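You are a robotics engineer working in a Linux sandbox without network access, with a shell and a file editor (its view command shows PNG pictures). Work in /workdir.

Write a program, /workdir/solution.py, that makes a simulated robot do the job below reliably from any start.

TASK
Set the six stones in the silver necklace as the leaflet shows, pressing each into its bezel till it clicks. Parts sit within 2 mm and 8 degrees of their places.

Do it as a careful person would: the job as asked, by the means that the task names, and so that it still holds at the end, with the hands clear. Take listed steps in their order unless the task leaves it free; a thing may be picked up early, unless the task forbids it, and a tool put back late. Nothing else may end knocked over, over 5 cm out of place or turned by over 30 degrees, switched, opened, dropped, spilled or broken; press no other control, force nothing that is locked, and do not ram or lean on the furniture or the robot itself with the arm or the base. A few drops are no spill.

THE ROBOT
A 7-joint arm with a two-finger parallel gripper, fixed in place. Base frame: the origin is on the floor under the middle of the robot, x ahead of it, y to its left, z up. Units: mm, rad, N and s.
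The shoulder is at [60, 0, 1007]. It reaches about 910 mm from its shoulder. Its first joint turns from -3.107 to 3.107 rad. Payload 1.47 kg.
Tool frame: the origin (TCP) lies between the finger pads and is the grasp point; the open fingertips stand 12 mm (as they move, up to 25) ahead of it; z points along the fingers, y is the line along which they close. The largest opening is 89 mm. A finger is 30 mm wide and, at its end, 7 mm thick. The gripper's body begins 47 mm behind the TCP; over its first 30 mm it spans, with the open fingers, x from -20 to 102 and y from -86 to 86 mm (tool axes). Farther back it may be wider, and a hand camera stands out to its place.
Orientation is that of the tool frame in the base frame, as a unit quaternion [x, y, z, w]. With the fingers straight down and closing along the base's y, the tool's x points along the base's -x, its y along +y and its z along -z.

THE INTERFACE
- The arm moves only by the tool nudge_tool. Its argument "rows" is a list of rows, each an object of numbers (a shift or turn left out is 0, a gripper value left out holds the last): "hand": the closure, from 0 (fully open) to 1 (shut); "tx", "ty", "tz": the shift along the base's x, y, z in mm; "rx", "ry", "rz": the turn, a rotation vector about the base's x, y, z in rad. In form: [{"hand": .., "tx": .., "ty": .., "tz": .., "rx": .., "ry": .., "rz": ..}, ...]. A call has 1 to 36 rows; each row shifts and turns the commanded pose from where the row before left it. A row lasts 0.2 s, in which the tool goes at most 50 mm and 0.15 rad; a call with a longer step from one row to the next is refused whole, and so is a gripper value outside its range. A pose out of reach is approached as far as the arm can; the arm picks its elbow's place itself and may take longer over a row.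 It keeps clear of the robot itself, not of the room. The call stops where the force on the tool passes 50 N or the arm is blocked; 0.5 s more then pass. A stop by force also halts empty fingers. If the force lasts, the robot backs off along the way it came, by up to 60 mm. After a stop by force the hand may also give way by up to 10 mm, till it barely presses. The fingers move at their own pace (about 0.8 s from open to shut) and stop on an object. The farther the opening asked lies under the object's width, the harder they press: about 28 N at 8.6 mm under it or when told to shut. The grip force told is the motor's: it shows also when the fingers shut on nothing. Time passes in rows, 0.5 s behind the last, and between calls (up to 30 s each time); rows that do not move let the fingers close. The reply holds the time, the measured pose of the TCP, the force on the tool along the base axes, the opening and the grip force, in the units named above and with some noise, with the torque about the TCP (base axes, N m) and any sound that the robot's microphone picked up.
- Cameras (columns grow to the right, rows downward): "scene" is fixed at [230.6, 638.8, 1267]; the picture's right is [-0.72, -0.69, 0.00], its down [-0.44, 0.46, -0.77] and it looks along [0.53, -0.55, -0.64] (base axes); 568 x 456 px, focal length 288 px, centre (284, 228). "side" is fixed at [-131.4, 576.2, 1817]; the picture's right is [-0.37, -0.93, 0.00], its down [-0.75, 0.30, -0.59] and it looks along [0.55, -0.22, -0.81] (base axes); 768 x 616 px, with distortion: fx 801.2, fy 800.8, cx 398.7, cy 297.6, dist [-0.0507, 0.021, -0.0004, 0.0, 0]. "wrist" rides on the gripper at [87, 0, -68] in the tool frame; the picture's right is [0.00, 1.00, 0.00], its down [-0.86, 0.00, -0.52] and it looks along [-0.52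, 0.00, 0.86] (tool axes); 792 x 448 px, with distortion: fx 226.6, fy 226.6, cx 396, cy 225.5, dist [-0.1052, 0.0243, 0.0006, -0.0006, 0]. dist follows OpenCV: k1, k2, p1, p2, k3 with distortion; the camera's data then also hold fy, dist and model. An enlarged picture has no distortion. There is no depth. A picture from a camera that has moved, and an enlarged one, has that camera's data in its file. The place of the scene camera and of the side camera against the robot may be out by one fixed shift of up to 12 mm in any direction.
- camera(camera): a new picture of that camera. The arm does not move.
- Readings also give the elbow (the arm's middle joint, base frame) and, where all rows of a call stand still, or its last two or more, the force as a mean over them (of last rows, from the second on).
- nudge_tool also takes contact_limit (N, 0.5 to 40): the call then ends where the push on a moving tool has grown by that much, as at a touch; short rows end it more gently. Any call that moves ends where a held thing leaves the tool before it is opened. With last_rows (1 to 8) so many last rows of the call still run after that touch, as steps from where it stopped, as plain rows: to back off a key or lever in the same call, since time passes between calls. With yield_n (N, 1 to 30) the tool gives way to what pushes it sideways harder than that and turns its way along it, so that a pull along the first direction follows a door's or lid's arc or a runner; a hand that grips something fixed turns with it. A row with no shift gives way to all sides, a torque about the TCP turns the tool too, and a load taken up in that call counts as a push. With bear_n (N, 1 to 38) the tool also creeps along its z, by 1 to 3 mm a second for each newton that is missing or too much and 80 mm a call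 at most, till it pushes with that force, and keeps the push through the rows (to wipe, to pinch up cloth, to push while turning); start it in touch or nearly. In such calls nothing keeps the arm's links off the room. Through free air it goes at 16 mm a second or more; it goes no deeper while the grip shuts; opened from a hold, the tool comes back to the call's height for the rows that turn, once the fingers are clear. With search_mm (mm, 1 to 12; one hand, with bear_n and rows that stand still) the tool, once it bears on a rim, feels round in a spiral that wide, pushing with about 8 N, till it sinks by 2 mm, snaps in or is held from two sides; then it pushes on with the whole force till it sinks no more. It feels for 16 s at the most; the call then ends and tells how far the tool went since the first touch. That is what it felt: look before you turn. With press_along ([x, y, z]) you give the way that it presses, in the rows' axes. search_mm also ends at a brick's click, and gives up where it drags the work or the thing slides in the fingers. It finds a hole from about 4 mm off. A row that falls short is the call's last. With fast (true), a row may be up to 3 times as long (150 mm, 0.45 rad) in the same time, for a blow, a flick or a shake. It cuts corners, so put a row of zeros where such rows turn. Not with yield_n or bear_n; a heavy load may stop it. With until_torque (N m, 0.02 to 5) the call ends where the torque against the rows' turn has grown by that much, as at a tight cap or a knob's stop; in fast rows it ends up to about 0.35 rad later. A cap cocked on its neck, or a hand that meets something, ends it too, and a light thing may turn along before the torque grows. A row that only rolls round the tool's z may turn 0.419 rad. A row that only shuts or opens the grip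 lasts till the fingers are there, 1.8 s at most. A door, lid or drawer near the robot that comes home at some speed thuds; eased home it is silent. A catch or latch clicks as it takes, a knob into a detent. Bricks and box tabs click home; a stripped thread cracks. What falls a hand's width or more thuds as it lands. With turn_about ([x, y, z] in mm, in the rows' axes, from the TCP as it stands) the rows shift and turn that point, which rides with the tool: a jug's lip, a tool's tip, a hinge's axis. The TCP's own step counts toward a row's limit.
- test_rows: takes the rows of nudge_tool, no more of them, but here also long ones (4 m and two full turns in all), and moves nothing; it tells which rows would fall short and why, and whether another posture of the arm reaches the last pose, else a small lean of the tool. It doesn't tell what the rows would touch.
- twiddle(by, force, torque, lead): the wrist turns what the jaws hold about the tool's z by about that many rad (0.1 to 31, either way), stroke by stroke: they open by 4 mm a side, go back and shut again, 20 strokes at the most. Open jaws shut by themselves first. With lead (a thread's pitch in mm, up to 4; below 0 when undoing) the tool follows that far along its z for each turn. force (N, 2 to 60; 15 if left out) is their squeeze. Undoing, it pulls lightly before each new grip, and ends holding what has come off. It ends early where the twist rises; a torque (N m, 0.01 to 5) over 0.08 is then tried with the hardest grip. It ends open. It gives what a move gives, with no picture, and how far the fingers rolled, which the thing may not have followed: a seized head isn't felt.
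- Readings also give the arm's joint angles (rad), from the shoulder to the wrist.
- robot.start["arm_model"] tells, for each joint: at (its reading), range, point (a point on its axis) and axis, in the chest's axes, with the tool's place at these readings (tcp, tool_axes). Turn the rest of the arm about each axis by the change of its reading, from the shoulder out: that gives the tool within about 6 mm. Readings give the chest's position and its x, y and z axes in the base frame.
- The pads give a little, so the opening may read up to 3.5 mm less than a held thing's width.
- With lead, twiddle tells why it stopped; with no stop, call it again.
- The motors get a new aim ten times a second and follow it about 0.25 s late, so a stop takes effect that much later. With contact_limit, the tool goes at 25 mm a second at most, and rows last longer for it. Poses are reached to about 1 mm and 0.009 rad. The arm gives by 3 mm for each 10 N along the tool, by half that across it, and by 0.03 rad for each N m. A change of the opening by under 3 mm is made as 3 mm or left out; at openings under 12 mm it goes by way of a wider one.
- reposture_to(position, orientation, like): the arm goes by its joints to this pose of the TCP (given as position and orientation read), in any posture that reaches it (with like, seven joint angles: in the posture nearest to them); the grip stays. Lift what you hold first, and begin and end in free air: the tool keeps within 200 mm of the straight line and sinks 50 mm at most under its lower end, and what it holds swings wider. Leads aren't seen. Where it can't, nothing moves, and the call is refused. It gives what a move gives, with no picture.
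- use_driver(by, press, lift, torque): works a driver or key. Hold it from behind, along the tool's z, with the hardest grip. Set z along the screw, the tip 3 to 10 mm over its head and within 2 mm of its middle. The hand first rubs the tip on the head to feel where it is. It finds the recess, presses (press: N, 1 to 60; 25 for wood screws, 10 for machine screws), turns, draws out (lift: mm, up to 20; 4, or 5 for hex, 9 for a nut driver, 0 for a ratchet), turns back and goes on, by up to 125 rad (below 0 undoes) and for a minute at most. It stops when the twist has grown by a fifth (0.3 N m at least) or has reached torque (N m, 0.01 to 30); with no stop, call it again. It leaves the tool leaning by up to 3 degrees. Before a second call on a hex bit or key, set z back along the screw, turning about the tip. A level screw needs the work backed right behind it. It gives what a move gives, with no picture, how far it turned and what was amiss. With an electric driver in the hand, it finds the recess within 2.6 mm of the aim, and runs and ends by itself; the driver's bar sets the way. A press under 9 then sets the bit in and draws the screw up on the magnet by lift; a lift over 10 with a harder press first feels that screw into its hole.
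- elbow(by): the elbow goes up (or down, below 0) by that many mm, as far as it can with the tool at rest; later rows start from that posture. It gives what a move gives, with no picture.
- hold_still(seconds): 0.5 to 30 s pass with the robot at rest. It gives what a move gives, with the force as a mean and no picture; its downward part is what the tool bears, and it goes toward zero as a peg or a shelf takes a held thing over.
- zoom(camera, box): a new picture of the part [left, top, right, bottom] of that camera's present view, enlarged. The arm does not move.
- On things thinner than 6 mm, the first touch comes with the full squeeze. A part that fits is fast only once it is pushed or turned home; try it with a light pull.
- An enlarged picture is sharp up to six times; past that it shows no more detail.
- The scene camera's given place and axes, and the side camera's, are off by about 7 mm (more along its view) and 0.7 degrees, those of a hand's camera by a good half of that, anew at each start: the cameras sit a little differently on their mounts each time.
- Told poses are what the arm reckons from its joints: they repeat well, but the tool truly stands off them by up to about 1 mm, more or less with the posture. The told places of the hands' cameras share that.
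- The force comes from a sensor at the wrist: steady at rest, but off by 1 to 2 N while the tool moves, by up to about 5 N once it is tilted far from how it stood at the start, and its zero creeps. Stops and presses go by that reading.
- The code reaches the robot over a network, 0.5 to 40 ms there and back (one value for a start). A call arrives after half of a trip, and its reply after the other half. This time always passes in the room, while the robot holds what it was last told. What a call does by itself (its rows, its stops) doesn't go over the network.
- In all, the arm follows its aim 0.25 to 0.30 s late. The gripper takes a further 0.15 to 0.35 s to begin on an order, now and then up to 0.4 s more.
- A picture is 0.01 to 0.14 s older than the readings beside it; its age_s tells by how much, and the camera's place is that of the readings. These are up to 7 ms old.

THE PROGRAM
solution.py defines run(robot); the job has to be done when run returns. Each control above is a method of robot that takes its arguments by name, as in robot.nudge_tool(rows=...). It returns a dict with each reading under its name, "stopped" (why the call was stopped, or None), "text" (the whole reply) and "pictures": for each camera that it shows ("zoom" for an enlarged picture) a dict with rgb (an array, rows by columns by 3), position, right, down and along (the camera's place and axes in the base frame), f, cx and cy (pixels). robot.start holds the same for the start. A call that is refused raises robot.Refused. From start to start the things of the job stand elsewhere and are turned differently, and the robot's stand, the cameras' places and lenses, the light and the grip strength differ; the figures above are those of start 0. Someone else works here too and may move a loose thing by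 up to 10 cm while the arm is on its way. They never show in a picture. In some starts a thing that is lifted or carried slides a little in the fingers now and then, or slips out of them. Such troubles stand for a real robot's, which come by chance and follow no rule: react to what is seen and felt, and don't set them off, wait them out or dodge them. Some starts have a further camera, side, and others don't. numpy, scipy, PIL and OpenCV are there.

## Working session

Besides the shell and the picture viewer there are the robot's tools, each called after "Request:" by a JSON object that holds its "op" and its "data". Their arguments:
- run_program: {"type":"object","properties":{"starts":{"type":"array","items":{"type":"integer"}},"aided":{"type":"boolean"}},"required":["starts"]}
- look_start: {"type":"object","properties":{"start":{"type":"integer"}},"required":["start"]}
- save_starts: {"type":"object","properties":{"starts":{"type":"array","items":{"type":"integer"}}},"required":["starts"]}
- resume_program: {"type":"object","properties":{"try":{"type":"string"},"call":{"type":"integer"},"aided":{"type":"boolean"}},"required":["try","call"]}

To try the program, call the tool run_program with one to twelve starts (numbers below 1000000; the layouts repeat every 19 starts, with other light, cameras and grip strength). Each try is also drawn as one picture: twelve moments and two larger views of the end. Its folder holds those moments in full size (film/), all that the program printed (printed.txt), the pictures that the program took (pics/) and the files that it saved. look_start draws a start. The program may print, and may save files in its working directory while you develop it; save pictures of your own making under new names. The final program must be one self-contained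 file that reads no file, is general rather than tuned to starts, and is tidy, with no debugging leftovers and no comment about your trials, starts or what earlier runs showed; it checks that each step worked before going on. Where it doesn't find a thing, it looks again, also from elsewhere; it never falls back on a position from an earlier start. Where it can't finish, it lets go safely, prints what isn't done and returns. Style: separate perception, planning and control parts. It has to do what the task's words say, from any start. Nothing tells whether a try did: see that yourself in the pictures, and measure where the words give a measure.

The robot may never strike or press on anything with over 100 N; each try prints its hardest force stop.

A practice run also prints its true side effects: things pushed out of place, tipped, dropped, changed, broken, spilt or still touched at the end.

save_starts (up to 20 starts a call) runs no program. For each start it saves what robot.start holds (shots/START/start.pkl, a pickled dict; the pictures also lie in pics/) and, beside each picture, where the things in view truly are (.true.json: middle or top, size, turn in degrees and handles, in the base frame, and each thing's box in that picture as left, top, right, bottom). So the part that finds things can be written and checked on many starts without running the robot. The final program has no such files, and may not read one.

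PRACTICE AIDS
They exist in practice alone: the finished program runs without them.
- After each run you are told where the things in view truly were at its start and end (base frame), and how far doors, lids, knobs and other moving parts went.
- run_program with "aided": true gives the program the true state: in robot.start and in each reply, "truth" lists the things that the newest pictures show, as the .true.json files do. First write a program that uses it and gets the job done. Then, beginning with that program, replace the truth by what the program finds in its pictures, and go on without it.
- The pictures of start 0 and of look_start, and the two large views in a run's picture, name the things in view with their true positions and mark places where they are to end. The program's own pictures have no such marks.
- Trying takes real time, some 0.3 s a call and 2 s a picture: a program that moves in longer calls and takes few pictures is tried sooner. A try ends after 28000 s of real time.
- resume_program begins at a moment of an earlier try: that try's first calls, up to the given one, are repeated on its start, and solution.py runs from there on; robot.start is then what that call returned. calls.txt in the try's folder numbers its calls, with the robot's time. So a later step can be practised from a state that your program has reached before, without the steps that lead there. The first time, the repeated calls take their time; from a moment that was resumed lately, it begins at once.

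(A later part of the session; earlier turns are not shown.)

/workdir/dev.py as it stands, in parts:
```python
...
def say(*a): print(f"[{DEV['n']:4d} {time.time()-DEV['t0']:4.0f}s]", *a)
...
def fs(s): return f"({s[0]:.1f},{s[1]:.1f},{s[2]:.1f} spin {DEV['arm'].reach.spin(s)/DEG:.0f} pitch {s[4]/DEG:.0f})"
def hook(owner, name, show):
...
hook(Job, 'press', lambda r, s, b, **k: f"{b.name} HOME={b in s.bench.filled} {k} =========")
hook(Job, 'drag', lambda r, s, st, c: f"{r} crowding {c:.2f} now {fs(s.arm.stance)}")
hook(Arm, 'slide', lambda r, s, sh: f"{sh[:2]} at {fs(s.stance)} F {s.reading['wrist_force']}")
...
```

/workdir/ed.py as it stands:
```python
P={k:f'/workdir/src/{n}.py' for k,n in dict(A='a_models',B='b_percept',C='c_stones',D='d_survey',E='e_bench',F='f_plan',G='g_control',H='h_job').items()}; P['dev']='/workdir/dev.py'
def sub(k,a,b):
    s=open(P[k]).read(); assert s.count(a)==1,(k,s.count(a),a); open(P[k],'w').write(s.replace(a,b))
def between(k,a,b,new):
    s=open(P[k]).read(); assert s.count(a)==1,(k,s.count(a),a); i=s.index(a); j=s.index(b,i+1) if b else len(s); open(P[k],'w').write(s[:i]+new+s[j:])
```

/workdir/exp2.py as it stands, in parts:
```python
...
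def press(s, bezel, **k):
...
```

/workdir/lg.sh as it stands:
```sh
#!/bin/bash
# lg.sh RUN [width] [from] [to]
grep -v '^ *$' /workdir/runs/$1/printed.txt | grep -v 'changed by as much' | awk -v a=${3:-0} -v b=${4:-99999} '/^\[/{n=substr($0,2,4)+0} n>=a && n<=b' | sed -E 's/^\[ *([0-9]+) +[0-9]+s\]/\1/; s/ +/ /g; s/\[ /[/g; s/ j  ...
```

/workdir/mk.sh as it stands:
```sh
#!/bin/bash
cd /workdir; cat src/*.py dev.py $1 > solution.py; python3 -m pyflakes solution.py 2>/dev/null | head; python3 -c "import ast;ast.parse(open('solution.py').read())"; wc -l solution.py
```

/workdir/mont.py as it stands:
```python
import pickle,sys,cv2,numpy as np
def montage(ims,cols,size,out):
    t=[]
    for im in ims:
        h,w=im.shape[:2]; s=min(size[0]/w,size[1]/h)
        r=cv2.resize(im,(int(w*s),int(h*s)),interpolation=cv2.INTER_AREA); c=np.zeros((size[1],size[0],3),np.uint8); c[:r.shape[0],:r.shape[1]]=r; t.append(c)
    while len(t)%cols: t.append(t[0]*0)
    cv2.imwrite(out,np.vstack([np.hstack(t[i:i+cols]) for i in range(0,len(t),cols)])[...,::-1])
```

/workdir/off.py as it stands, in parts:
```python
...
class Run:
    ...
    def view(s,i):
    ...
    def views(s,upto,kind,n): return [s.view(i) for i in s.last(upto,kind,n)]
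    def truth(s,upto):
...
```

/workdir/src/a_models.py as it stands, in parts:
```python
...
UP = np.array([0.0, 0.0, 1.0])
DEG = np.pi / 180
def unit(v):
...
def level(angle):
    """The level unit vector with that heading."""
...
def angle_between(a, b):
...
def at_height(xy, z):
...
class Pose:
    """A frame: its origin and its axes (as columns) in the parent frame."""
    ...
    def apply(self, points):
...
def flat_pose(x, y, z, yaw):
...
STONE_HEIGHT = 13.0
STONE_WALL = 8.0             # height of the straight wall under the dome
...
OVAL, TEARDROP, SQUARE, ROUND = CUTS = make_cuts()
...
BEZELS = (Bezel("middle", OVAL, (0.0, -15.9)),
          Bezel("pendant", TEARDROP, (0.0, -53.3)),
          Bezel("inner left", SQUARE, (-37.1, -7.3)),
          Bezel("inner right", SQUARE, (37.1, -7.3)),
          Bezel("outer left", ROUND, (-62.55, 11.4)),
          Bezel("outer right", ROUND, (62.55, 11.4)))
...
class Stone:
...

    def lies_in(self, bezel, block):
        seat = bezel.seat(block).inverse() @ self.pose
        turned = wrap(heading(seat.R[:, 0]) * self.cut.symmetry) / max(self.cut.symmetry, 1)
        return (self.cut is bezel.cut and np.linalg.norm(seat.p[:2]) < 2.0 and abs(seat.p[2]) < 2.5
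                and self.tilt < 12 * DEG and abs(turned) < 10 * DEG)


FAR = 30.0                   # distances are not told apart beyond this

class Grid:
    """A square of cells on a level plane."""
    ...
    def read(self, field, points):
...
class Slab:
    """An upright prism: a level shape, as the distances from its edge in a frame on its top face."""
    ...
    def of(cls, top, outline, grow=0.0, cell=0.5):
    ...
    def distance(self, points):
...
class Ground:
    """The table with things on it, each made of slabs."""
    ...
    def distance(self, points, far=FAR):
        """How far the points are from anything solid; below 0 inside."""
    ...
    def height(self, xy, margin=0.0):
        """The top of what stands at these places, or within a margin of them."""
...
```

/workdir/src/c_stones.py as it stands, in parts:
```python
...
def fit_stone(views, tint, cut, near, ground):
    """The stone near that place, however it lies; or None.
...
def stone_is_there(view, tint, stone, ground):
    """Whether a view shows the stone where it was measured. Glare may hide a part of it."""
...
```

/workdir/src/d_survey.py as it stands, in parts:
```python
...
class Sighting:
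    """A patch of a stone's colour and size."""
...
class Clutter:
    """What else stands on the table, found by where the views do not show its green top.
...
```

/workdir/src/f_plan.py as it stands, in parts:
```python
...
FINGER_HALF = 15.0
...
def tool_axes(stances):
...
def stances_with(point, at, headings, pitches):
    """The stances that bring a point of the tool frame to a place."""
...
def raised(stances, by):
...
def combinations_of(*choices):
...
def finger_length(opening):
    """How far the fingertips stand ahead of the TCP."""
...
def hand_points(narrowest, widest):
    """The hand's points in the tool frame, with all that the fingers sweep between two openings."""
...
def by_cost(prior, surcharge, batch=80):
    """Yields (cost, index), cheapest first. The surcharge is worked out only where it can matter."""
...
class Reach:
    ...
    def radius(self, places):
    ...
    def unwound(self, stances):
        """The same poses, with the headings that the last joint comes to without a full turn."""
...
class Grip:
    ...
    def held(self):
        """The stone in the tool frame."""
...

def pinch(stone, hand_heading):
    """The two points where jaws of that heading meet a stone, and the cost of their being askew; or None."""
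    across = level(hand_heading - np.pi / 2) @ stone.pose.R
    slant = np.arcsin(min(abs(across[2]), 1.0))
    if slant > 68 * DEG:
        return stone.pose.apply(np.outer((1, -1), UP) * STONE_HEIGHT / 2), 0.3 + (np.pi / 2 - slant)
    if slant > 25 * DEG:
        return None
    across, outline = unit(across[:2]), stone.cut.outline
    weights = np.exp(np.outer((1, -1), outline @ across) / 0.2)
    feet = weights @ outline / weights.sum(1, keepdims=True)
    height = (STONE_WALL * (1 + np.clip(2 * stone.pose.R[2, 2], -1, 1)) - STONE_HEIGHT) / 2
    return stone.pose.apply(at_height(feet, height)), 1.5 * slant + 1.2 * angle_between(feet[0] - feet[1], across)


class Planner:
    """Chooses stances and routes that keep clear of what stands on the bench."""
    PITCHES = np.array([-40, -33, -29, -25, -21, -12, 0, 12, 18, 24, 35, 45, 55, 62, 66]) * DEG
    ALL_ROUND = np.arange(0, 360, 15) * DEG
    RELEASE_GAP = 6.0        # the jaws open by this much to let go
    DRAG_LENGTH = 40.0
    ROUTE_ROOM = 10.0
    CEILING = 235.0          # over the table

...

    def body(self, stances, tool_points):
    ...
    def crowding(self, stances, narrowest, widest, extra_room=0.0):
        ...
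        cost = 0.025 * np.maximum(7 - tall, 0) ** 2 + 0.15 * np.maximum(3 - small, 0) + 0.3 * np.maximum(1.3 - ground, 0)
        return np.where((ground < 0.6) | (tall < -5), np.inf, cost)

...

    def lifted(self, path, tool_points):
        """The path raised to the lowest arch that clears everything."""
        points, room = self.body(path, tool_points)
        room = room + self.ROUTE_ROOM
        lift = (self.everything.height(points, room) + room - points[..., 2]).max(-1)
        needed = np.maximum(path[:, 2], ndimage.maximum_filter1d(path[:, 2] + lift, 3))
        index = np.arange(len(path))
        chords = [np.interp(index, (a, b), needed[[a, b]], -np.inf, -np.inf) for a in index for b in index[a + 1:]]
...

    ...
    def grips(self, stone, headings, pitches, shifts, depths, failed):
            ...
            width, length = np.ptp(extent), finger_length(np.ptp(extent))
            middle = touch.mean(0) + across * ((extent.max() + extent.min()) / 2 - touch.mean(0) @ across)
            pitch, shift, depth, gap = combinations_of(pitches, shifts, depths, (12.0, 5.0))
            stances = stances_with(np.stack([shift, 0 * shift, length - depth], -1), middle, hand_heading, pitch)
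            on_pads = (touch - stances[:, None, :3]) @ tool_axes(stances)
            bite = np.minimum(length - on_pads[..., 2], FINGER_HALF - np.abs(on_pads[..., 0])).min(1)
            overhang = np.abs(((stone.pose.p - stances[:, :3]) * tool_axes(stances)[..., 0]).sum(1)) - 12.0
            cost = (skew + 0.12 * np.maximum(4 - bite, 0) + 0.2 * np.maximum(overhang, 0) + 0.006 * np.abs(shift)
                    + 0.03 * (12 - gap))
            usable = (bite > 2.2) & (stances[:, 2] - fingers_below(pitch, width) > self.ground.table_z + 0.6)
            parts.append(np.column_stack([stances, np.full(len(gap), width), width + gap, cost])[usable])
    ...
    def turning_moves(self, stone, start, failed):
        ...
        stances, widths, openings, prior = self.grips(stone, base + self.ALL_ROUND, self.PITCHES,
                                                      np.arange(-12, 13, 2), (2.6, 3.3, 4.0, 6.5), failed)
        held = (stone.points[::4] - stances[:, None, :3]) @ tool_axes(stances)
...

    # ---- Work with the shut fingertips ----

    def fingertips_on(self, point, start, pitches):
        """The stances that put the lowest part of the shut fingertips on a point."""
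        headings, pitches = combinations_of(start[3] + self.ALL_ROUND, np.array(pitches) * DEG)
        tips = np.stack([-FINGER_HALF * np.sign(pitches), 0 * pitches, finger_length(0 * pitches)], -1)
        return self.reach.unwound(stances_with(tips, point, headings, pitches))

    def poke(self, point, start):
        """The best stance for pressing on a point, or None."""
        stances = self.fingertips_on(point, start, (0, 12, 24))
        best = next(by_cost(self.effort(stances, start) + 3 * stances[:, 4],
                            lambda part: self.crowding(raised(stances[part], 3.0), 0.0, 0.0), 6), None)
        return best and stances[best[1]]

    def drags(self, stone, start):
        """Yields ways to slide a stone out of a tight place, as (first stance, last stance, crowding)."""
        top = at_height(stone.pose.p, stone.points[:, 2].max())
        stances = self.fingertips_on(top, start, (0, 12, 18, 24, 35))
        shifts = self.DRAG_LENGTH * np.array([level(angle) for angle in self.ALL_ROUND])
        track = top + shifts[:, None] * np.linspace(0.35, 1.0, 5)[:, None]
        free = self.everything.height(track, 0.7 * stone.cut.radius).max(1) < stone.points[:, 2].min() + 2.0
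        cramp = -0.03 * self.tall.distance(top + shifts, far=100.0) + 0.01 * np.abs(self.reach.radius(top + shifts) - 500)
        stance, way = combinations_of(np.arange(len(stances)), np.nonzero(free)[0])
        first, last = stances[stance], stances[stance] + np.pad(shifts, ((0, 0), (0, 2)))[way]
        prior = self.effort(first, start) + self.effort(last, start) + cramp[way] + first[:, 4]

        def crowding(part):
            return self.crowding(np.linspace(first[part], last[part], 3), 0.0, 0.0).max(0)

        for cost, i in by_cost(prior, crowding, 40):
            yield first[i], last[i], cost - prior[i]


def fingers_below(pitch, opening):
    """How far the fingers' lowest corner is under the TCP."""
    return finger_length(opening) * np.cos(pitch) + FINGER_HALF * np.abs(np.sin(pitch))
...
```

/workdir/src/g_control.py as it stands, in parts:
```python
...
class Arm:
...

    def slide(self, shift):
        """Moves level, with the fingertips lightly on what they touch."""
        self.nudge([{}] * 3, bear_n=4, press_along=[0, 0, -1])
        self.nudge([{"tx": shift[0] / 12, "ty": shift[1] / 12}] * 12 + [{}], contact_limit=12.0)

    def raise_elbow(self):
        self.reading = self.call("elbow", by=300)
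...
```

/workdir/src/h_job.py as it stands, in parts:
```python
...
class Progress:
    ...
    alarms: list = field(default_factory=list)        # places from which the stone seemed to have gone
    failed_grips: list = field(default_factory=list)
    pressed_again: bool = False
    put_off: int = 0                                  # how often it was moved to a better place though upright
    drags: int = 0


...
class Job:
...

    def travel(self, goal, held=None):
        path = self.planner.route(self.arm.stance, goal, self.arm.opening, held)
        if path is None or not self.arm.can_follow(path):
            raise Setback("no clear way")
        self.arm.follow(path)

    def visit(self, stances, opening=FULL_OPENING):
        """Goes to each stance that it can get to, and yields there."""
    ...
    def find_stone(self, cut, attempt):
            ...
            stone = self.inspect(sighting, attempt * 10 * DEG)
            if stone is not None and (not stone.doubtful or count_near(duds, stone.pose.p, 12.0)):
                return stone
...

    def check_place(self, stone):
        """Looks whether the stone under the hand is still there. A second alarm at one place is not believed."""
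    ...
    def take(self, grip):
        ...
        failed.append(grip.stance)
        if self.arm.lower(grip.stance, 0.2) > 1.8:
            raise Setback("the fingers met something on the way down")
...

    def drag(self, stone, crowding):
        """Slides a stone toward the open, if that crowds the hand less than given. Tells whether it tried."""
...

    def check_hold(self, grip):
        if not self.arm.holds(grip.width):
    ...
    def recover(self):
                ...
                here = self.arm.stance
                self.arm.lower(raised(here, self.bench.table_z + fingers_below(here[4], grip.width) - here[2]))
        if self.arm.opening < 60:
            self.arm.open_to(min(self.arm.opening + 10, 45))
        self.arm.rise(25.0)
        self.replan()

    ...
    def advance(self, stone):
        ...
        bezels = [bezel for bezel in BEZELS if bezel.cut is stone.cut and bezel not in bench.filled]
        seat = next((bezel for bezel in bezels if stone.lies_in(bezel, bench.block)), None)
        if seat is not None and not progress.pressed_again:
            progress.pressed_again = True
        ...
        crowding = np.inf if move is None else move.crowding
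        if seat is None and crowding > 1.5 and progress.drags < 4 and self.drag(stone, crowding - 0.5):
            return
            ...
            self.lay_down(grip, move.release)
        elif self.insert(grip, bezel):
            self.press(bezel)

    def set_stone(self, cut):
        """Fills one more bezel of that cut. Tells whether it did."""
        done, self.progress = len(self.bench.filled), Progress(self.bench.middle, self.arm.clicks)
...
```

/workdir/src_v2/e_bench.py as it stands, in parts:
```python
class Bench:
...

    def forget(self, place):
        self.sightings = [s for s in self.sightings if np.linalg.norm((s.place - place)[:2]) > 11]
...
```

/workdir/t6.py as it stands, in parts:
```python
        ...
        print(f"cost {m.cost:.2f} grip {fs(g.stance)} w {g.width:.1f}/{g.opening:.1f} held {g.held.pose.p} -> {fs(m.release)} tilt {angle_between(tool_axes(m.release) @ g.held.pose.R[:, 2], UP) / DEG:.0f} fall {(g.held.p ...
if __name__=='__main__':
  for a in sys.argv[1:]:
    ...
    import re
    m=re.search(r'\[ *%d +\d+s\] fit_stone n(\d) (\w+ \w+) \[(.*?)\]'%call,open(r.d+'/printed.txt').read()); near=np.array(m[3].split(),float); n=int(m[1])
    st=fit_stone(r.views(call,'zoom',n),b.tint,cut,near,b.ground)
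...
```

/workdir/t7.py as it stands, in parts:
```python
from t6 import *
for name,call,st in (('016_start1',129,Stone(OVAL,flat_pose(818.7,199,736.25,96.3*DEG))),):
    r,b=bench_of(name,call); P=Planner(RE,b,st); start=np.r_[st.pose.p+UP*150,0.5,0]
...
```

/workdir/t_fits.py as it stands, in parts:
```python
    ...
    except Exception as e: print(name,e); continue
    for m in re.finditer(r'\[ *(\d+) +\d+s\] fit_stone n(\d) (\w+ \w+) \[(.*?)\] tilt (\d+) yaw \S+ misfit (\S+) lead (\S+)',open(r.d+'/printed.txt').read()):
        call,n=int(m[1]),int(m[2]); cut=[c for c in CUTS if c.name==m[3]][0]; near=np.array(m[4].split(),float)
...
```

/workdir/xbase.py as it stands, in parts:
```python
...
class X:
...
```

View /workdir/v/m.png

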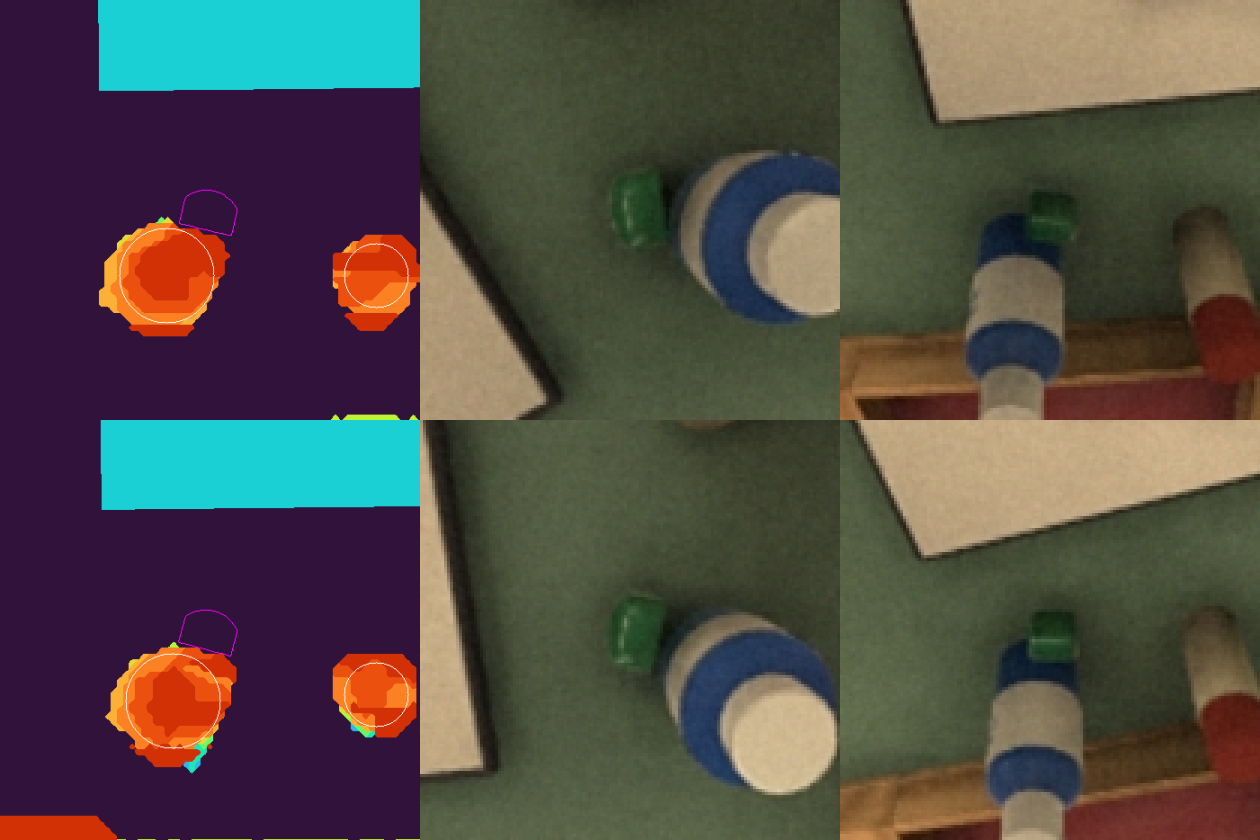

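```bash
cd /workdir && cat > e17.py <<'E'
from ed import *
between('A',"    def lies_in(self, bezel, block):","FAR = 30.0","""    def lies_in(self, bezel, block):
        \"\"\"Whether it is down in that bezel, dome up. The rim hides too much to tell its tilt closely.\"\"\"
        off = self.pose.p - bezel.seat(block).p
        return self.cut is bezel.cut and np.linalg.norm(off[:2]) < 2.5 and abs(off[2]) < 2.5 and self.tilt < 60 * DEG


""")
# grips on any part of the wall
between('F',"def pinch(stone, hand_heading):","class Planner:","""def pinch(stone, hand_heading):
    \"\"\"Where jaws of that heading meet a stone, and the cost of their being askew; or None.

    For each jaw it gives the best point to hold and the two ends of the line along which it touches.
    \"\"\"
    across = level(hand_heading - np.pi / 2) @ stone.pose.R
    slant = np.arcsin(min(abs(across[2]), 1.0))
    if slant > 68 * DEG:
        return stone.pose.apply(np.outer((1, -1), UP) * STONE_HEIGHT / 2)[None], 0.3 + (np.pi / 2 - slant)
    if slant > 25 * DEG:
        return None
    across, outline = unit(across[:2]), stone.cut.outline
    weights = np.exp(np.outer((1, -1), outline @ across) / 0.2)
    feet = weights @ outline / weights.sum(1, keepdims=True)
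    best = (1 + np.clip(2 * stone.pose.R[2, 2], -1, 1)) / 2
    touch = [at_height(feet, share * STONE_WALL - STONE_HEIGHT / 2) for share in (best, 0.1, 0.9)]
    return stone.pose.apply(np.array(touch)), 1.5 * slant + 1.2 * angle_between(feet[0] - feet[1], across)


""")
sub('F',"""            middle = touch.mean(0) + across * ((extent.max() + extent.min()) / 2 - touch.mean(0) @ across)
""","""            middle = touch[0].mean(0)
            middle += across * ((extent.max() + extent.min()) / 2 - middle @ across)
""")
sub('F',"""            on_pads = (touch - stances[:, None, :3]) @ tool_axes(stances)
            bite = np.minimum(length - on_pads[..., 2], FINGER_HALF - np.abs(on_pads[..., 0])).min(1)
""","""            on_pads = (touch[:, None] - stances[:, None, :3]) @ tool_axes(stances)
            bites = np.minimum(length - on_pads[..., 2], FINGER_HALF - np.abs(on_pads[..., 0])).min(-1)
""")
sub('F',"""            cost = (skew + 0.12 * np.maximum(4 - bite, 0) + 0.2 * np.maximum(overhang, 0) + 0.006 * np.abs(shift)
                    + 0.03 * (12 - gap))
            usable = (bite > 2.2) &""","""            cost = (skew + 0.12 * np.maximum(4 - bites[0], 0) + 0.2 * np.maximum(overhang, 0) + 0.006 * np.abs(shift)
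                    + 0.03 * (12 - gap))
            usable = (bites.max(0) > 2.2) &""")
sub('F',"np.arange(-12, 13, 2), (2.6, 3.3, 4.0, 6.5), failed)","np.arange(-15, 16, 2.5), (2.6, 3.3, 4.0, 6.5), failed)")
# headroom
sub('F',"""        points, room = self.body(path, tool_points)
        room = room + self.ROUTE_ROOM
        lift = (self.everything.height(points, room) + room - points[..., 2]).max(-1)
        needed = np.maximum(path[:, 2], ndimage.maximum_filter1d(path[:, 2] + lift, 3))
""","""        lift = self.lift_to_clear(path, tool_points, self.ROUTE_ROOM)
        needed = np.maximum(path[:, 2], ndimage.maximum_filter1d(path[:, 2] + lift, 3))
""")
sub('F',"""    def lifted(self, path, tool_points):""","""    def lift_to_clear(self, stances, tool_points, margin):
        \"\"\"How far these stances have to be raised for the hand to clear everything by a margin.\"\"\"
        points, room = self.body(stances, tool_points)
        return (self.everything.height(points, room + margin) + room + margin - points[..., 2]).max(-1)

    def lifted(self, path, tool_points):""")
# pushes
between('F',"    # ---- Work with the shut fingertips ----","def fingers_below","""    # ---- Work with the shut fingertips ----

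    def poke(self, point, start):
        \"\"\"The best stance for pressing on a point, or None.\"\"\"
        headings, pitches = combinations_of(start[3] + self.ALL_ROUND, np.array([0, 12, 24]) * DEG)
        tips = np.stack([-FINGER_HALF * np.sign(pitches), 0 * pitches, finger_length(0 * pitches)], -1)
        stances = self.reach.unwound(stances_with(tips, point, headings, pitches))
        best = next(by_cost(self.effort(stances, start) + 3 * pitches,
                            lambda part: self.crowding(raised(stances[part], 3.0), 0.0, 0.0), 6), None)
        return best and stances[best[1]]

    def pushes(self, stone, start):
        \"\"\"Yields ways to push a stone out of a tight place with a finger's back: (first, last, crowding).\"\"\"
        headings, pitches, sides, offsets = combinations_of(
            start[3] + self.ALL_ROUND, np.array([0, 12, 18, 24, 35]) * DEG, (1, -1), (0, 6, -6, 12, -12))
        stances = stances_with(np.stack([offsets, 0 * offsets, finger_length(0 * offsets)], -1), stone.pose.p, headings, pitches)
        bottom = stone.points[:, 2].min()
        stances[:, 2] = bottom + 2.0 + fingers_below(pitches, 0.0)
        ways = tool_axes(stances)[..., 1] * sides[:, None]
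        behind = ((stone.pose.p - stone.points) @ ways.T).max(0) + 14.0
        first, last = (self.reach.unwound(stances + np.pad(ways * run[:, None], ((0, 0), (0, 2))))
                       for run in (-behind, 6.0 + self.PUSH_LENGTH - behind))
        track = stone.pose.p + ways[:, None] * np.linspace(0.35, 1.0, 5)[:, None] * self.PUSH_LENGTH
        usable = ((self.everything.height(track, 0.7 * stone.cut.radius).max(1) < bottom + 2.0)
                  & ((offsets + FINGER_HALF) * np.sin(pitches) < 5.0))
        cramp = 0.01 * np.abs(self.reach.radius(track[:, -1]) - 500) - 0.03 * self.tall.distance(track[:, -1], far=100.0)
        prior = self.effort(first, start) + self.effort(last, start) + cramp + pitches + 0.02 * np.abs(offsets)

        def crowding(part):
            return self.crowding(np.linspace(first[part], last[part], 4), 0.0, 0.0).max(0)

        for cost, i in by_cost(np.where(usable, prior, np.inf), crowding, 40):
            yield first[i], last[i], cost - prior[i]


""")
sub('F',"    DRAG_LENGTH = 40.0\n","    PUSH_LENGTH = 35.0\n")
between('G',"    def slide(self, shift):","    def raise_elbow","""    def slide(self, shift):
        \"\"\"Moves level, but stops at anything that does not give way.\"\"\"
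        self.nudge([{"tx": shift[0] / 16, "ty": shift[1] / 16}] * 16 + [{}], contact_limit=3.0)

""")
sub('H',"""        self.arm.follow(path)

    def visit""","""        lift = self.planner.lift_to_clear(goal, hand_points(self.arm.opening, self.arm.opening), 4.0)
        if lift < 4.0:
            return self.arm.follow(path)
        self.arm.follow(np.vstack([path[:-1], raised(goal, lift)]))
        if self.arm.lower(goal) > 2.0:
            raise Setback("the hand met something on the way down")

    def visit""")
sub('H',"""    def travel(self, goal, held=None):
""","""    def travel(self, goal, held=None):
        \"\"\"Goes to a stance. Where there is little room, the last of the way down is felt.\"\"\"
""")
between('H',"    def check_place(self, stone):","        if self.arm.lower(grip.stance, 0.2)","""    def has_gone(self, stone):
        \"\"\"Looks whether the stone under the hand was moved. A second alarm at one place is not believed.\"\"\"
        alarms = self.progress.alarms
        if count_near(alarms, stone.pose.p, 3.0):
            return False
        if stone_is_there(self.close_view(stone.pose.p, 28), self.bench.tint, stone, self.planner.ground):
            return False
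        alarms.append(stone.pose.p)
        return True

    def take(self, grip):
        \"\"\"Closes the fingers on a stone. Gives the grip as it truly came about.\"\"\"
        stone, failed = grip.stone, self.progress.failed_grips
        failed.append(grip.stance)
        self.arm.open_to(grip.opening)
        clear = stone.points[:, 2].max() + 6 + fingers_below(grip.stance[4], grip.width)
        self.travel(raised(grip.stance, clear - grip.stance[2]))
        if self.has_gone(stone):
            failed.pop()
            raise Setback("the stone is no longer where it was")
""")
between('H',"    def drag(self, stone, crowding):","    def check_hold","""    def push(self, stone, crowding):
        \"\"\"Pushes a stone toward the open, if that crowds the hand less than given. Tells whether it tried.\"\"\"
        for first, last, cost in itertools.islice(self.planner.pushes(stone, self.arm.stance), 8):
            path = self.planner.route(self.arm.stance, first, 0.0) if cost < crowding else None
            if path is not None and self.arm.can_follow(np.vstack([path, last])):
                self.progress.pushes += 1
                self.arm.open_to(0.0)
                self.travel(raised(first, 22.0))
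                if self.arm.lower(first) < 2.0:
                    self.arm.slide(last - first)
                self.arm.rise(25.0)
                self.replan()
                return True
        return False

""")
sub('H',"    drags: int = 0\n","    pushes: int = 0\n")
sub('H',"    failed_grips: list = field(default_factory=list)\n","    failed_grips: list = field(default_factory=list)\n    failed_bezels: list = field(default_factory=list)\n")
sub('H',"        if seat is None and crowding > 1.5 and progress.drags < 4 and self.drag(stone, crowding - 0.5):","        if seat is None and crowding > 1.5 and progress.pushes < 4 and self.push(stone, crowding - 0.8):")
sub('H',"""        seat = next((bezel for bezel in bezels if stone.lies_in(bezel, bench.block)), None)
""","""        bezels.sort(key=progress.failed_bezels.count)
        seat = bench.bezel_under(stone)
""")
sub('H',"""        elif self.insert(grip, bezel):
            self.press(bezel)
""","""        elif self.insert(grip, bezel):
            self.press(bezel)
        else:
            progress.failed_bezels.append(bezel)
""")
sub('H',"(not stone.doubtful or count_near(duds, stone.pose.p, 12.0)):","(not stone.doubtful or bench.bezel_under(stone) or count_near(duds, stone.pose.p, 12)):")
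sub('E',"    def forget(self, place):","""    def bezel_under(self, stone):
        return next((bezel for bezel in BEZELS if bezel not in self.filled and stone.lies_in(bezel, self.block)), None)

    def forget(self, place):""")
sub('H',"""                self.arm.lower(raised(here, self.bench.table_z + fingers_below(here[4], grip.width) - here[2]))
""","""                self.arm.lower(raised(here, self.bench.table_z + fingers_below(here[4], grip.width) - here[2]))
        if grip is not None:
            below = self.arm.pose.apply(grip.held.pose.p)
            self.bench.sightings.append(Sighting(grip.stone.cut, at_height(below, self.bench.ground.height(below) + STONE_WALL), 1.0))
""")
sub('dev',"hook(Job, 'drag',","hook(Job, 'push',")
E
python3 e17.py && cat >> t12.py <<'E'
for a,z,k in itertools.islice(P.pushes(st,start),4):
    pts,room=P.body(np.linspace(a,z,5),hand_points(0,0)); print('push',fs(a),fs(z),round(k,2),true.distance(pts).min().round(1))
E
time python3 t12.py 018_start6:378:g 018_start6:427:g; sed -i 's/P.drags/P.pushes/' t7.py; python3 t7.py | head -9
```

```text
4.10/2.7 (433.4,-254.3,758.7 spin 126 pitch -12) true gap 1.0 [-15.   0.   0.   0.] model -1.8 [-20.  -3. -10.   3.]
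4.23/2.7 (433.4,-254.3,758.7 spin -54 pitch 12) true gap 1.0 [15.  0.  0.  0.] model -1.8 [ 20.   3. -10.   3.]
2.86/1.5 (433.7,-254.9,758.7 spin 124 pitch -12) true gap 2.2 [-15.   0.   0.   0.] model 0.4 [-15.   0.   0.   0.]
3.00/1.5 (433.7,-254.9,758.7 spin -56 pitch 12) true gap 2.2 [15.  0.  0.  0.] model 0.4 [15.  0.  0.  0.]
push (410.4,-257.8,759.2 spin -55 pitch 12) (451.4,-258.8,759.2 spin -58 pitch 12) 3.18 -0.6
0.33145850200000027 [np.float64(2.83)]
cost 3.48 grip (821.5,200.1,761.0 spin 7 pitch 18) w 31.5/43.5 held [-10.46   0.    22.59] -> (650.6,202.9,771.0 spin 86 pitch 18) tilt 0 fall -2.7
[('polish bottle', [680.0, 56.0, 769.0]), ('rouge stick', [729.0, 105.0, 762.0]), ('dusting brush', [778.0, 155.0, 773.0])]
(np.float64(-3.3), np.float64(-3.6), array([-24.,  29., -61.,   5.]))
real	2m3.590s
user	2m7.830s
sys	0m2.769s
```

```bash
cd /workdir && cat > e18.py <<'E'
from ed import *
sub('F',"(1, -1), (0, 6, -6, 12, -12))","(1, -1), np.arange(-16, 17, 4))")
sub('F',"& ((offsets + FINGER_HALF) * np.sin(pitches) < 5.0))","& ((offsets + FINGER_HALF) * np.sin(pitches) < 7.5))")
E
python3 e18.py; cat > t13.py <<'E'
from t6 import *
import pickle,re
D={'polish bottle':(16,78),'rouge stick':(11,64),'dusting brush':(13.5,86)}
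def case(name,call,st=None,cut=None):
    f=f'/tmp/case_{name}_{call}.pkl'
    if os.path.exists(f): 
        block,pad,passed,S,T,(ci,p,R)=pickle.load(open(f,'rb')); b=Bench.__new__(Bench); b.block=Pose(*block); b.pad=Pose(*pad); b.filled=[]; b.grid=Grid(passed[1],560,2.0)
        b.clutter=Clutter(b.grid,passed[0],b.ground); b.sightings=[Sighting(CUTS[c],p_,s) for c,p_,s in S]; return b,Stone(CUTS[ci],Pose(p,R)),T
    r,b=bench_of(name,call)
    if st is None:
        m=re.search(r'\[ *%d +\d+s\] fit_stone n(\d) (\w+ \w+) \[(.*?)\]'%call,open(r.d+'/printed.txt').read()); st=fit_stone(r.views(call,'zoom',int(m[1])),b.tint,cut,np.array(m[3].split(),float),b.ground)
    T=[t for t in r.truth(call) if t['name'] in D]
    pickle.dump(((b.block.p,b.block.R),(b.pad.p,b.pad.R),(b.clutter.passed,b.grid.corner+560),[(CUTS.index(s.cut),s.place,s.score) for s in b.sightings],T,(CUTS.index(st.cut),st.pose.p,st.pose.R)),open(f,'wb'))
    return b,st,T
def true_of(T): return Ground(-1e4,[Slab.of(flat_pose(*t['centre'][:2],730+D[t['name']][1],0),ROUND.outline/8*D[t['name']][0]) for t in T])
if __name__=='__main__':
  for b,st,T in (case('018_start6',378,cut=SQUARE),case('016_start1',129,Stone(OVAL,flat_pose(818.7,199,736.25,96.3*DEG)))):
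    P=Planner(RE,b,st); true=true_of(T); start=np.r_[st.pose.p+UP*150,0.5,0]; c=time.process_time()
    for a,z,k in itertools.islice(P.pushes(st,start),4):
        pts,room=P.body(np.linspace(a,z,5),hand_points(0,0)); print('push',fs(a),fs(z),round(k,2),true.distance(pts).min().round(1))
    print(time.process_time()-c)
E
python3 t13.py
```

```text
push (410.8,-247.7,759.2 spin -56 pitch 12) (451.8,-248.6,759.2 spin -59 pitch 12) 0.37 7.3
push (410.7,-251.6,759.2 spin -56 pitch 12) (451.7,-252.5,759.2 spin -59 pitch 12) 1.8 3.3
push (410.7,-253.2,760.0 spin -56 pitch 18) (451.6,-254.2,760.0 spin -58 pitch 18) 2.93 -0.4
push (410.6,-255.5,759.2 spin -55 pitch 12) (451.6,-256.5,759.2 spin -58 pitch 12) 3.45 -0.6
2.120174619000011
0.49082598799999744
```

```bash
cd /workdir && cat > e19.py <<'E'
from ed import *
sub('F',"(1, -1), np.arange(-16, 17, 4))","(1, -1), (0, 5, -5, 9, -9, 12.5, -12.5))")
sub('F',"(tall < -5)","(tall < -7.5)")
E
python3 e19.py; python3 t13.py; cat > exp2.py <<'E'

_adv = Job.advance
def adv(s, stone):
    if s.progress.pushes == 0 and not getattr(s.progress, 'forced', 0):
        s.progress.forced = 1; s.replan(stone); say('FORCE PUSH from', stone.pose.p)
        if s.push(stone, 3.0): return
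    return _adv(s, stone)
Job.advance = adv
_press = Job.press
def press(s, bezel, **k):
    _press(s, bezel, **k)
    if bezel in (BEZELS[1], BEZELS[2], BEZELS[4]) and bezel in s.bench.filled and not k:
        say('PRETEND NOT HOME'); s.bench.filled.remove(bezel); s.bench.sightings.append(Sighting(bezel.cut, bezel.seat(s.bench.block).p, 1.0)); s.replan()
Job.press = press
E
./mk.sh exp2.py
```

```text
push (410.7,-251.1,759.2 spin -56 pitch 12) (451.7,-252.1,759.2 spin -59 pitch 12) 1.58 3.8
push (410.7,-252.2,760.0 spin -56 pitch 18) (451.7,-253.2,760.0 spin -58 pitch 18) 2.53 0.6
push (410.6,-254.5,759.2 spin -55 pitch 12) (451.6,-255.5,759.2 spin -58 pitch 12) 3.2 0.4
push (416.9,-247.0,760.0 spin -72 pitch 18) (456.3,-258.5,760.0 spin -73 pitch 18) 2.95 2.1
1.258151695
push (802.0,223.4,760.1 spin 12 pitch 18) (821.7,187.4,760.1 spin 15 pitch 18) 4.42 -1.0
push (812.5,228.2,760.1 spin -3 pitch 18) (822.2,188.4,760.1 spin -0 pitch 18) 5.11 -4.1
0.4439637829999996
1992 solution.py
```

Request:
{"op": "run_program", "data": {"starts": [6,1], "aided": true}}

```text
start 6: the program ran to its end; ended at 1200 s after 719 calls; force stops 0; side effects: kit rouge was pushed out of place; picture: runs/019_start6/film.png
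truly, at the start (base frame, mm): setting block middle [554.0, 47.0, 744.0], turned 25.0 degrees; blue oval stone middle [603.0, -235.0, 736.0], turned 175.0 degrees; red teardrop stone middle [608.0, -120.0, 736.0], turned 12.0 degrees; green square stone middle [596.0, -172.0, 736.0], turned 52.0 degrees; yellow round stone middle [475.0, -174.0, 746.0], turned -24.0 degrees; green square stone middle [435.0, -270.0, 739.0], turned 165.0 degrees; yellow round stone middle [473.0, -98.0, 736.0], turned -153.0 degrees; polish bottle middle [420.0, -291.0, 769.0], turned -90.0 degrees; rouge stick middle [490.0, -291.0, 762.0], turned -90.0 degrees; stone pad middle [482.0, -171.0, 735.0], turned -89.0 degrees; dusting brush middle [560.0, -291.0, 773.0], turned -90.0 degrees; care kit tray middle [489.0, -428.0, 744.0], turned -90.0 degrees
truly, at the end (base frame, mm): setting block middle [555.0, 47.0, 744.0], turned 25.0 degrees; blue oval stone middle [561.0, 33.0, 760.0], turned -155.0 degrees; red teardrop stone middle [577.0, -1.0, 760.0], turned 25.0 degrees; green square stone middle [524.0, 25.0, 760.0], turned 115.0 degrees; yellow round stone middle [606.0, 84.0, 760.0], turned -34.0 degrees; green square stone middle [591.0, 56.0, 760.0], turned -66.0 degrees; yellow round stone middle [494.0, 31.0, 760.0], turned -154.0 degrees; pink flannel middle [609.0, 277.0, 749.0], its own corners [[602.0, 258.0, 731.0], [640.0, 188.0, 731.0], [664.0, 230.0, 749.0], [531.0, 338.0, 731.0]], 23% lying open; necklace leaflet middle [815.0, -73.0, 863.0], turned -89.0 degrees; rouge stick middle [623.0, -202.0, 762.0], turned -157.0 degrees; stone pad middle [482.0, -171.0, 735.0], turned -89.0 degrees; yellow duster middle [370.0, 262.0, 742.0], its own corners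 [[471.0, 308.0, 739.0], [443.0, 241.0, 737.0], [286.0, 193.0, 731.0], [272.0, 329.0, 731.0]], 40% lying open; dusting brush middle [560.0, -291.0, 773.0], turned -90.0 degrees; polish bottle middle [420.0, -291.0, 769.0], turned -90.0 degrees

start 1: the program ran to its end; ended at 1109 s after 690 calls; force stops 0; side effects: none; picture: runs/019_start1/film.png
truly, at the start (base frame, mm): setting block middle [505.0, 352.0, 744.0], turned -44.0 degrees; blue oval stone middle [745.0, 196.0, 743.0], turned 95.0 degrees; red teardrop stone middle [751.0, 282.0, 736.0], turned -146.0 degrees; green square stone middle [661.0, 318.0, 736.0], turned 137.0 degrees; yellow round stone middle [620.0, 276.0, 736.0], turned 73.0 degrees; green square stone middle [566.0, 159.0, 736.0], turned 1.0 degrees; yellow round stone middle [681.0, 124.0, 736.0], turned -39.0 degrees; yellow duster middle [253.0, 411.0, 742.0], its own corners [[292.0, 515.0, 739.0], [320.0, 448.0, 737.0], [243.0, 303.0, 731.0], [136.0, 390.0, 731.0]], 40% lying open
truly, at the end (base frame, mm): setting block middle [505.0, 352.0, 744.0], turned -44.0 degrees; blue oval stone middle [494.0, 341.0, 760.0], turned 136.0 degrees; red teardrop stone middle [468.0, 314.0, 760.0], turned -43.0 degrees; green square stone middle [473.0, 372.0, 760.0], turned 136.0 degrees; yellow round stone middle [468.0, 403.0, 760.0], turned 67.0 degrees; green square stone middle [526.0, 321.0, 760.0], turned -43.0 degrees; yellow round stone middle [557.0, 318.0, 760.0], turned 87.0 degrees; stone pad middle [669.0, 214.0, 735.0], turned -49.0 degrees; necklace leaflet middle [759.0, 512.0, 863.0], turned -52.0 degrees; dusting brush middle [779.0, 155.0, 773.0], turned -45.0 degrees; rouge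 stick middle [729.0, 105.0, 762.0], turned -45.0 degrees; polish bottle middle [680.0, 56.0, 769.0], turned -45.0 degrees; pink flannel middle [411.0, 591.0, 749.0], its own corners [[420.0, 573.0, 731.0], [497.0, 550.0, 731.0], [484.0, 597.0, 749.0], [314.0, 579.0, 731.0]], 23% lying open; yellow duster middle [253.0, 411.0, 742.0], its own corners [[292.0, 515.0, 739.0], [320.0, 448.0, 737.0], [243.0, 303.0, 731.0], [136.0, 390.0, 731.0]], 40% lying open; care kit tray middle [825.0, 8.0, 744.0], turned -45.0 degrees
```

```bash
cd /workdir && for s in 6 1; do echo "== $s"; ./lg.sh 019_start$s 170 | grep -E 'FORCE|PRETEND|slide|push |tug|fit_stone|press|force|^[a-z]' | grep -v grasp | sed -E 's/ yaw \S+ misfit/ m/; s/truth d=\[[^]]*\]//; s/ yaw \S+ *$//; s/fit_stone//' | grep -v -E 'FORCE|push True' | head -60; done
```

```text
== 6
60  n4 blue oval [602.92 -234.96 736.15] tilt 0 m 0.11 lead 9 |  tilt 0
66 slide [-24.74 32.7 ] at (613.7,-248.9,756.9 spin 61 pitch 0) F [0.0, -0.2, 0.7] 
85  n4 blue oval [597.8 -227.85 736.15] tilt 0 m 0.10 lead 9 |  tilt 0
107 press middle HOME=True {} ========= 
125  n4 red teardrop [607.67 -119.53 736.15] tilt 0 m 0.08 lead 9 |  tilt 0
131 slide [-36.4 18.86] at (616.4,-124.2,755.9 spin -105 pitch -0) F [0.1, -0.3, 0.2] 
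150  n4 red teardrop [592.79 -111.93 736.15] tilt 0 m 0.07 lead 9 |  tilt 0
172 press pendant HOME=True {} ========= 
172 PRETEND NOT HOME
190  n4 red teardrop [577.53 0.12 761.3 ] tilt 17 m 0.16 lead 1 |  tilt 0
200 press pendant HOME=True {'seen': True} ========= 
218  n4 green square [595.28 -171.41 736.17] tilt 179 m 0.04 lead 9 |  tilt 180
224 slide [-18.89 36.39] at (587.4,-156.0,756.8 spin 44 pitch 0) F [0.3, -0.1, 0.8] 
243  n4 green square [576.65 -136.6 736.16] tilt 178 m 0.05 lead 9 |  tilt 180
275  n4 green square [636.74 -149.57 738.73] tilt 90 m 0.06 lead 9 |  tilt 90
307  n4 green square [636.55 -152.99 736.15] tilt 0 m 0.07 lead 9 |  tilt 0
328 press inner left HOME=True {} ========= 
328 PRETEND NOT HOME
346  n4 green square [523.73 25.53 761.32] tilt 13 m 0.19 lead 1 |  tilt 0
356 press inner left HOME=True {'seen': True} ========= 
374  n4 green square [434.65 -269.19 738.95] tilt 87 m 0.16 lead 9 |  tilt 90
381 slide [40.83 -3.77] at (453.8,-252.5,758.2 spin -63 pitch 12) F [0.8, -0.3, 0.1] 
400  n4 green square [466.28 -275.28 738.79] tilt 91 m 0.12 lead 9 |  tilt 90
401 push False crowding 4.04 now (460.5,-200.6,857.0 spin 122 pitch 0) 
green square: the stone is no longer where it was
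427  n4 green square [466.23 -274.19 739.16] tilt 85 m 0.13 lead 9 |  tilt 90
428 push False crowding 4.16 now (483.5,-201.8,856.3 spin 101 pitch -0) 
478  n4 green square [466.11 -274.4 738.95] tilt 87 m 0.12 lead 9 |  tilt 90
510  n4 green square [493.59 -277.61 736.15] tilt 0 m 0.07 lead 9 |  tilt 0
green square: the stone is no longer where it was
535  n4 green square [493.53 -278.09 736.15] tilt 0 m 0.08 lead 9 |  tilt 0
559 press inner right HOME=True {} ========= 
577  n4 yellow round [472.41 -97.53 736.15] tilt 0 m 0.08 lead 9 |  tilt 0
583 slide [40.97 1.61] at (457.6,-93.4,757.4 spin 106 pitch 0) F [0.3, 0.2, 0.0] 
602  n4 yellow round [475.68 -97.61 736.15] tilt 0 m 0.08 lead 9 |  tilt 0
624 press outer left HOME=True {} ========= 
624 PRETEND NOT HOME
642  n4 yellow round [492.4 32.4 762.35] tilt 41 m 0.16 lead 1 |  tilt 0
652 press outer left HOME=True {'seen': True} ========= 
670  n4 yellow round [474.2 -173.78 746.15] tilt 0 m 0.07 lead 9 |  tilt 0
676 slide [37.84 -15.8 ] at (463.5,-169.8,767.4 spin -90 pitch 0) F [0.8, 0.2, 0.1] 
695  n4 yellow round [481.44 -175.93 746.15] tilt 0 m 0.07 lead 9 |  tilt 0
717 press outer right HOME=True {} ========= 
== 1
60  n4 blue oval [744.26 197.42 743.91] tilt 31 m 0.13 lead 9 |  tilt 30
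60 push False crowding 3.00 now (671.9,212.5,856.6 spin 147 pitch -0) 
92  n4 blue oval [652.84 198.68 746.15] tilt 0 m 0.07 lead 9 |  tilt 0
114 press middle HOME=True {} ========= 
132  n4 red teardrop [750.6 282.94 736.15] tilt 179 m 0.06 lead 9 |  tilt 180
138 slide [-36.18 19.28] at (733.4,281.2,761.2 spin 39 pitch 24) F [0.0, -0.2, 0.2] 
157  n4 red teardrop [721.27 300.33 736.18] tilt 179 m 0.06 lead 9 |  tilt 180
189  n4 red teardrop [651.47 199.09 746.15] tilt 178 m 0.03 lead 9 |  tilt 180
221  n4 red teardrop [492.9 126.76 738.82] tilt 90 m 0.06 lead 9 |  tilt 90
254  n4 red teardrop [495.39 131.03 736.15] tilt 0 m 0.08 lead 9 |  tilt 0
276 press pendant HOME=True {} ========= 
276 PRETEND NOT HOME
294  n4 red teardrop [468.77 314.43 761.48] tilt 22 m 0.15 lead 1 |  tilt 0
304 press pendant HOME=True {'seen': True} ========= 
322  n4 green square [661.07 319.96 736.15] tilt 0 m 0.08 lead 9 |  tilt 0
328 slide [-36.24 -19.18] at (668.1,325.1,755.7 spin 90 pitch 0) F [0.1, -0.2, -0.3] 
347  n4 green square [648.47 314.08 736.15] tilt 0 m 0.09 lead 9 |  tilt 0
370 press inner left HOME=True {} ========= 
370 PRETEND NOT HOME
388  n4 green square [472.81 373.38 761.37] tilt 11 m 0.18 lead 9 |  tilt 0
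398 press inner left HOME=True {'seen': True} ========= 
416  n4 green square [565.96 160.55 736.15] tilt 0 m 0.06 lead 9 |  tilt 0
422 slide [-36.28 19.09] at (579.9,152.8,756.5 spin -134 pitch 0) F [-0.2, -0.2, -0.1] 
441  n4 green square [559.65 164.38 736.15] tilt 0 m 0.06 lead 9 |  tilt 0
463 press inner right HOME=True {} ========= 
481  n4 yellow round [620.01 277.83 736.15] tilt 0 m 0.09 lead 9 |  tilt 0
487 slide [-36.73 -18.23] at (632.5,284.1,757.1 spin 90 pitch 0) F [-0.6, 0.1, -0.3] 
506  n4 yellow round [612.65 274.85 736.15] tilt 0 m 0.09 lead 9 |  tilt 0
528 press outer left HOME=True {} ========= 
528 PRETEND NOT HOME
546  n4 yellow round [467.98 405.47 762.48] tilt 40 m 0.16 lead 1 |  tilt 0
556 press outer left HOME=True {'seen': True} ========= 
574  n4 yellow round [681.56 125.39 736.18] tilt 179 m 0.03 lead 9 |  tilt 180
580 slide [-36.7 -18.28] at (663.2,120.0,760.1 spin -75 pitch 18) F [0.1, -0.1, 0.1] 
599  n4 yellow round [652.26 109.31 736.17] tilt 178 m 0.03 lead 9 
632  n4 yellow round [572.11 106.31 737.89] tilt 88 m 0.07 lead 9 |  tilt 90
664  n4 yellow round [570.2 99.95 736.15] tilt 0 m 0.08 lead 9 |  tilt 0
688 press outer right HOME=True {} ========= 
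```

```bash
cd /workdir && ./lg.sh 019_start6 220 400 482 | grep -v fit_block | cut -c1-220; python3 - <<'E'
from off import *
r=Run('019_start6')
for i in (66,131,583,676):
    n,k,rep=r.L[i]; print(i,rep['wrist_force'],(rep['stopped'] or '')[:200])
ims=[r.view(i).rgb for i in sorted(r.file) if 428<i<450][:6]; print([i for i in sorted(r.file) if 428<i<450]); montage(ims,3,(420,300),'v/m.png')
E
```

```text
400 update n4 r200 pad [482. -171.] y(475,-175)0.78 y(473,-99)0.76 g(463,-277)0.67 <5.2>
400 fit_stone n4 green square [466.28 -275.28 738.79] tilt 91 yaw -17.9 misfit 0.12 lead 9 | truth d=[-0.72 -0.28 -0.21] tilt 90 yaw 162.0 
400 turning_moves 3 costs [6.82 7.46 7.56] <4.2>
401 choose cost 6.82/4.8 grip (461.5,-273.9,760.2 spin 17 pitch 0) w 13.2/25.2 held [5. -0.09 21.43] -> (631.9,-174.6,760.2 spin 92 pitch 0) tilt 91 fall -5.1 
401 push False crowding 4.04 now (460.5,-200.6,857.0 spin 122 pitch 0) 
406 lower short -0.46 off [0.13 0.11] 
407 stone_is_there NO 
green square: the stone is no longer where it was
427 update n4 r200 pad [482. -170.] y(475,-175)0.78 y(473,-99)0.75 g(463,-275)0.67 <4.4>
427 fit_stone n4 green square [466.23 -274.19 739.16] tilt 85 yaw -21.9 misfit 0.13 lead 9 | truth d=[-0.77 0.81 0.16] tilt 90 yaw 162.0 
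427 turning_moves 2 costs [7.46 7.46] <4.7>
428 choose cost 7.46/5.0 grip (474.1,-280.4,761.4 spin 2 pitch 0) w 15.7/27.7 held [-10. -1.12 22.23] -> (631.3,-171.4,764.0 spin -88 pitch 18) tilt 90 fall -5.5 
428 push False crowding 4.16 now (483.5,-201.8,856.3 spin 101 pitch -0) 
433 lower short -1.52 off [0.08 -0.57] 
434 lower short 0.81 off [0.18 0.53] 
436 grasp want 15.7 got 19.2 force 27.4 
439 lower short -3.04 off [0.19 -0.17] 
460 update n4 r200 pad [480. -170.] y(475,-176)0.75 g(467,-276)0.73 y(475,-100)0.70 r(617,-202)0.37 
478 update n4 r200 pad [482. -170.] y(475,-176)0.77 y(473,-100)0.73 g(467,-276)0.68 <5.9>
478 fit_stone n4 green square [466.11 -274.4 738.95] tilt 87 yaw -16.5 misfit 0.12 lead 9 | truth d=[-0.89 0.6 -0.05] tilt 90 yaw 162.0 
478 turning_moves 10 costs [0.77 0.92 1.15 1.47 1.48] <4.3>
479 choose cost 0.77/0.0 grip (470.2,-262.7,759.3 spin 103 pitch -12) w 17.9/29.9 held [-7.95 0. 22.48] -> (498.1,-262.6,755.6 spin -74 pitch 62) tilt 13 fall -0.7 
66 [0.0, -0.2, 0.7] stopped in row 6: the force on the tool changed by as much as was asked; the commanded pose now lies on the row's line, as far along as the tool got
131 [0.1, -0.3, 0.2] stopped in row 8: the force on the tool changed by as much as was asked; the commanded pose now lies on the row's line, as far along as the tool got
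583 [0.3, 0.2, 0.0] stopped in row 5: the force on the tool changed by as much as was asked; the commanded pose now lies on the row's line, as far along as the tool got
676 [0.8, 0.2, 0.1] stopped in row 6: the force on the tool changed by as much as was asked; the commanded pose now lies on the row's line, as far along as the tool got
[446, 447]
```

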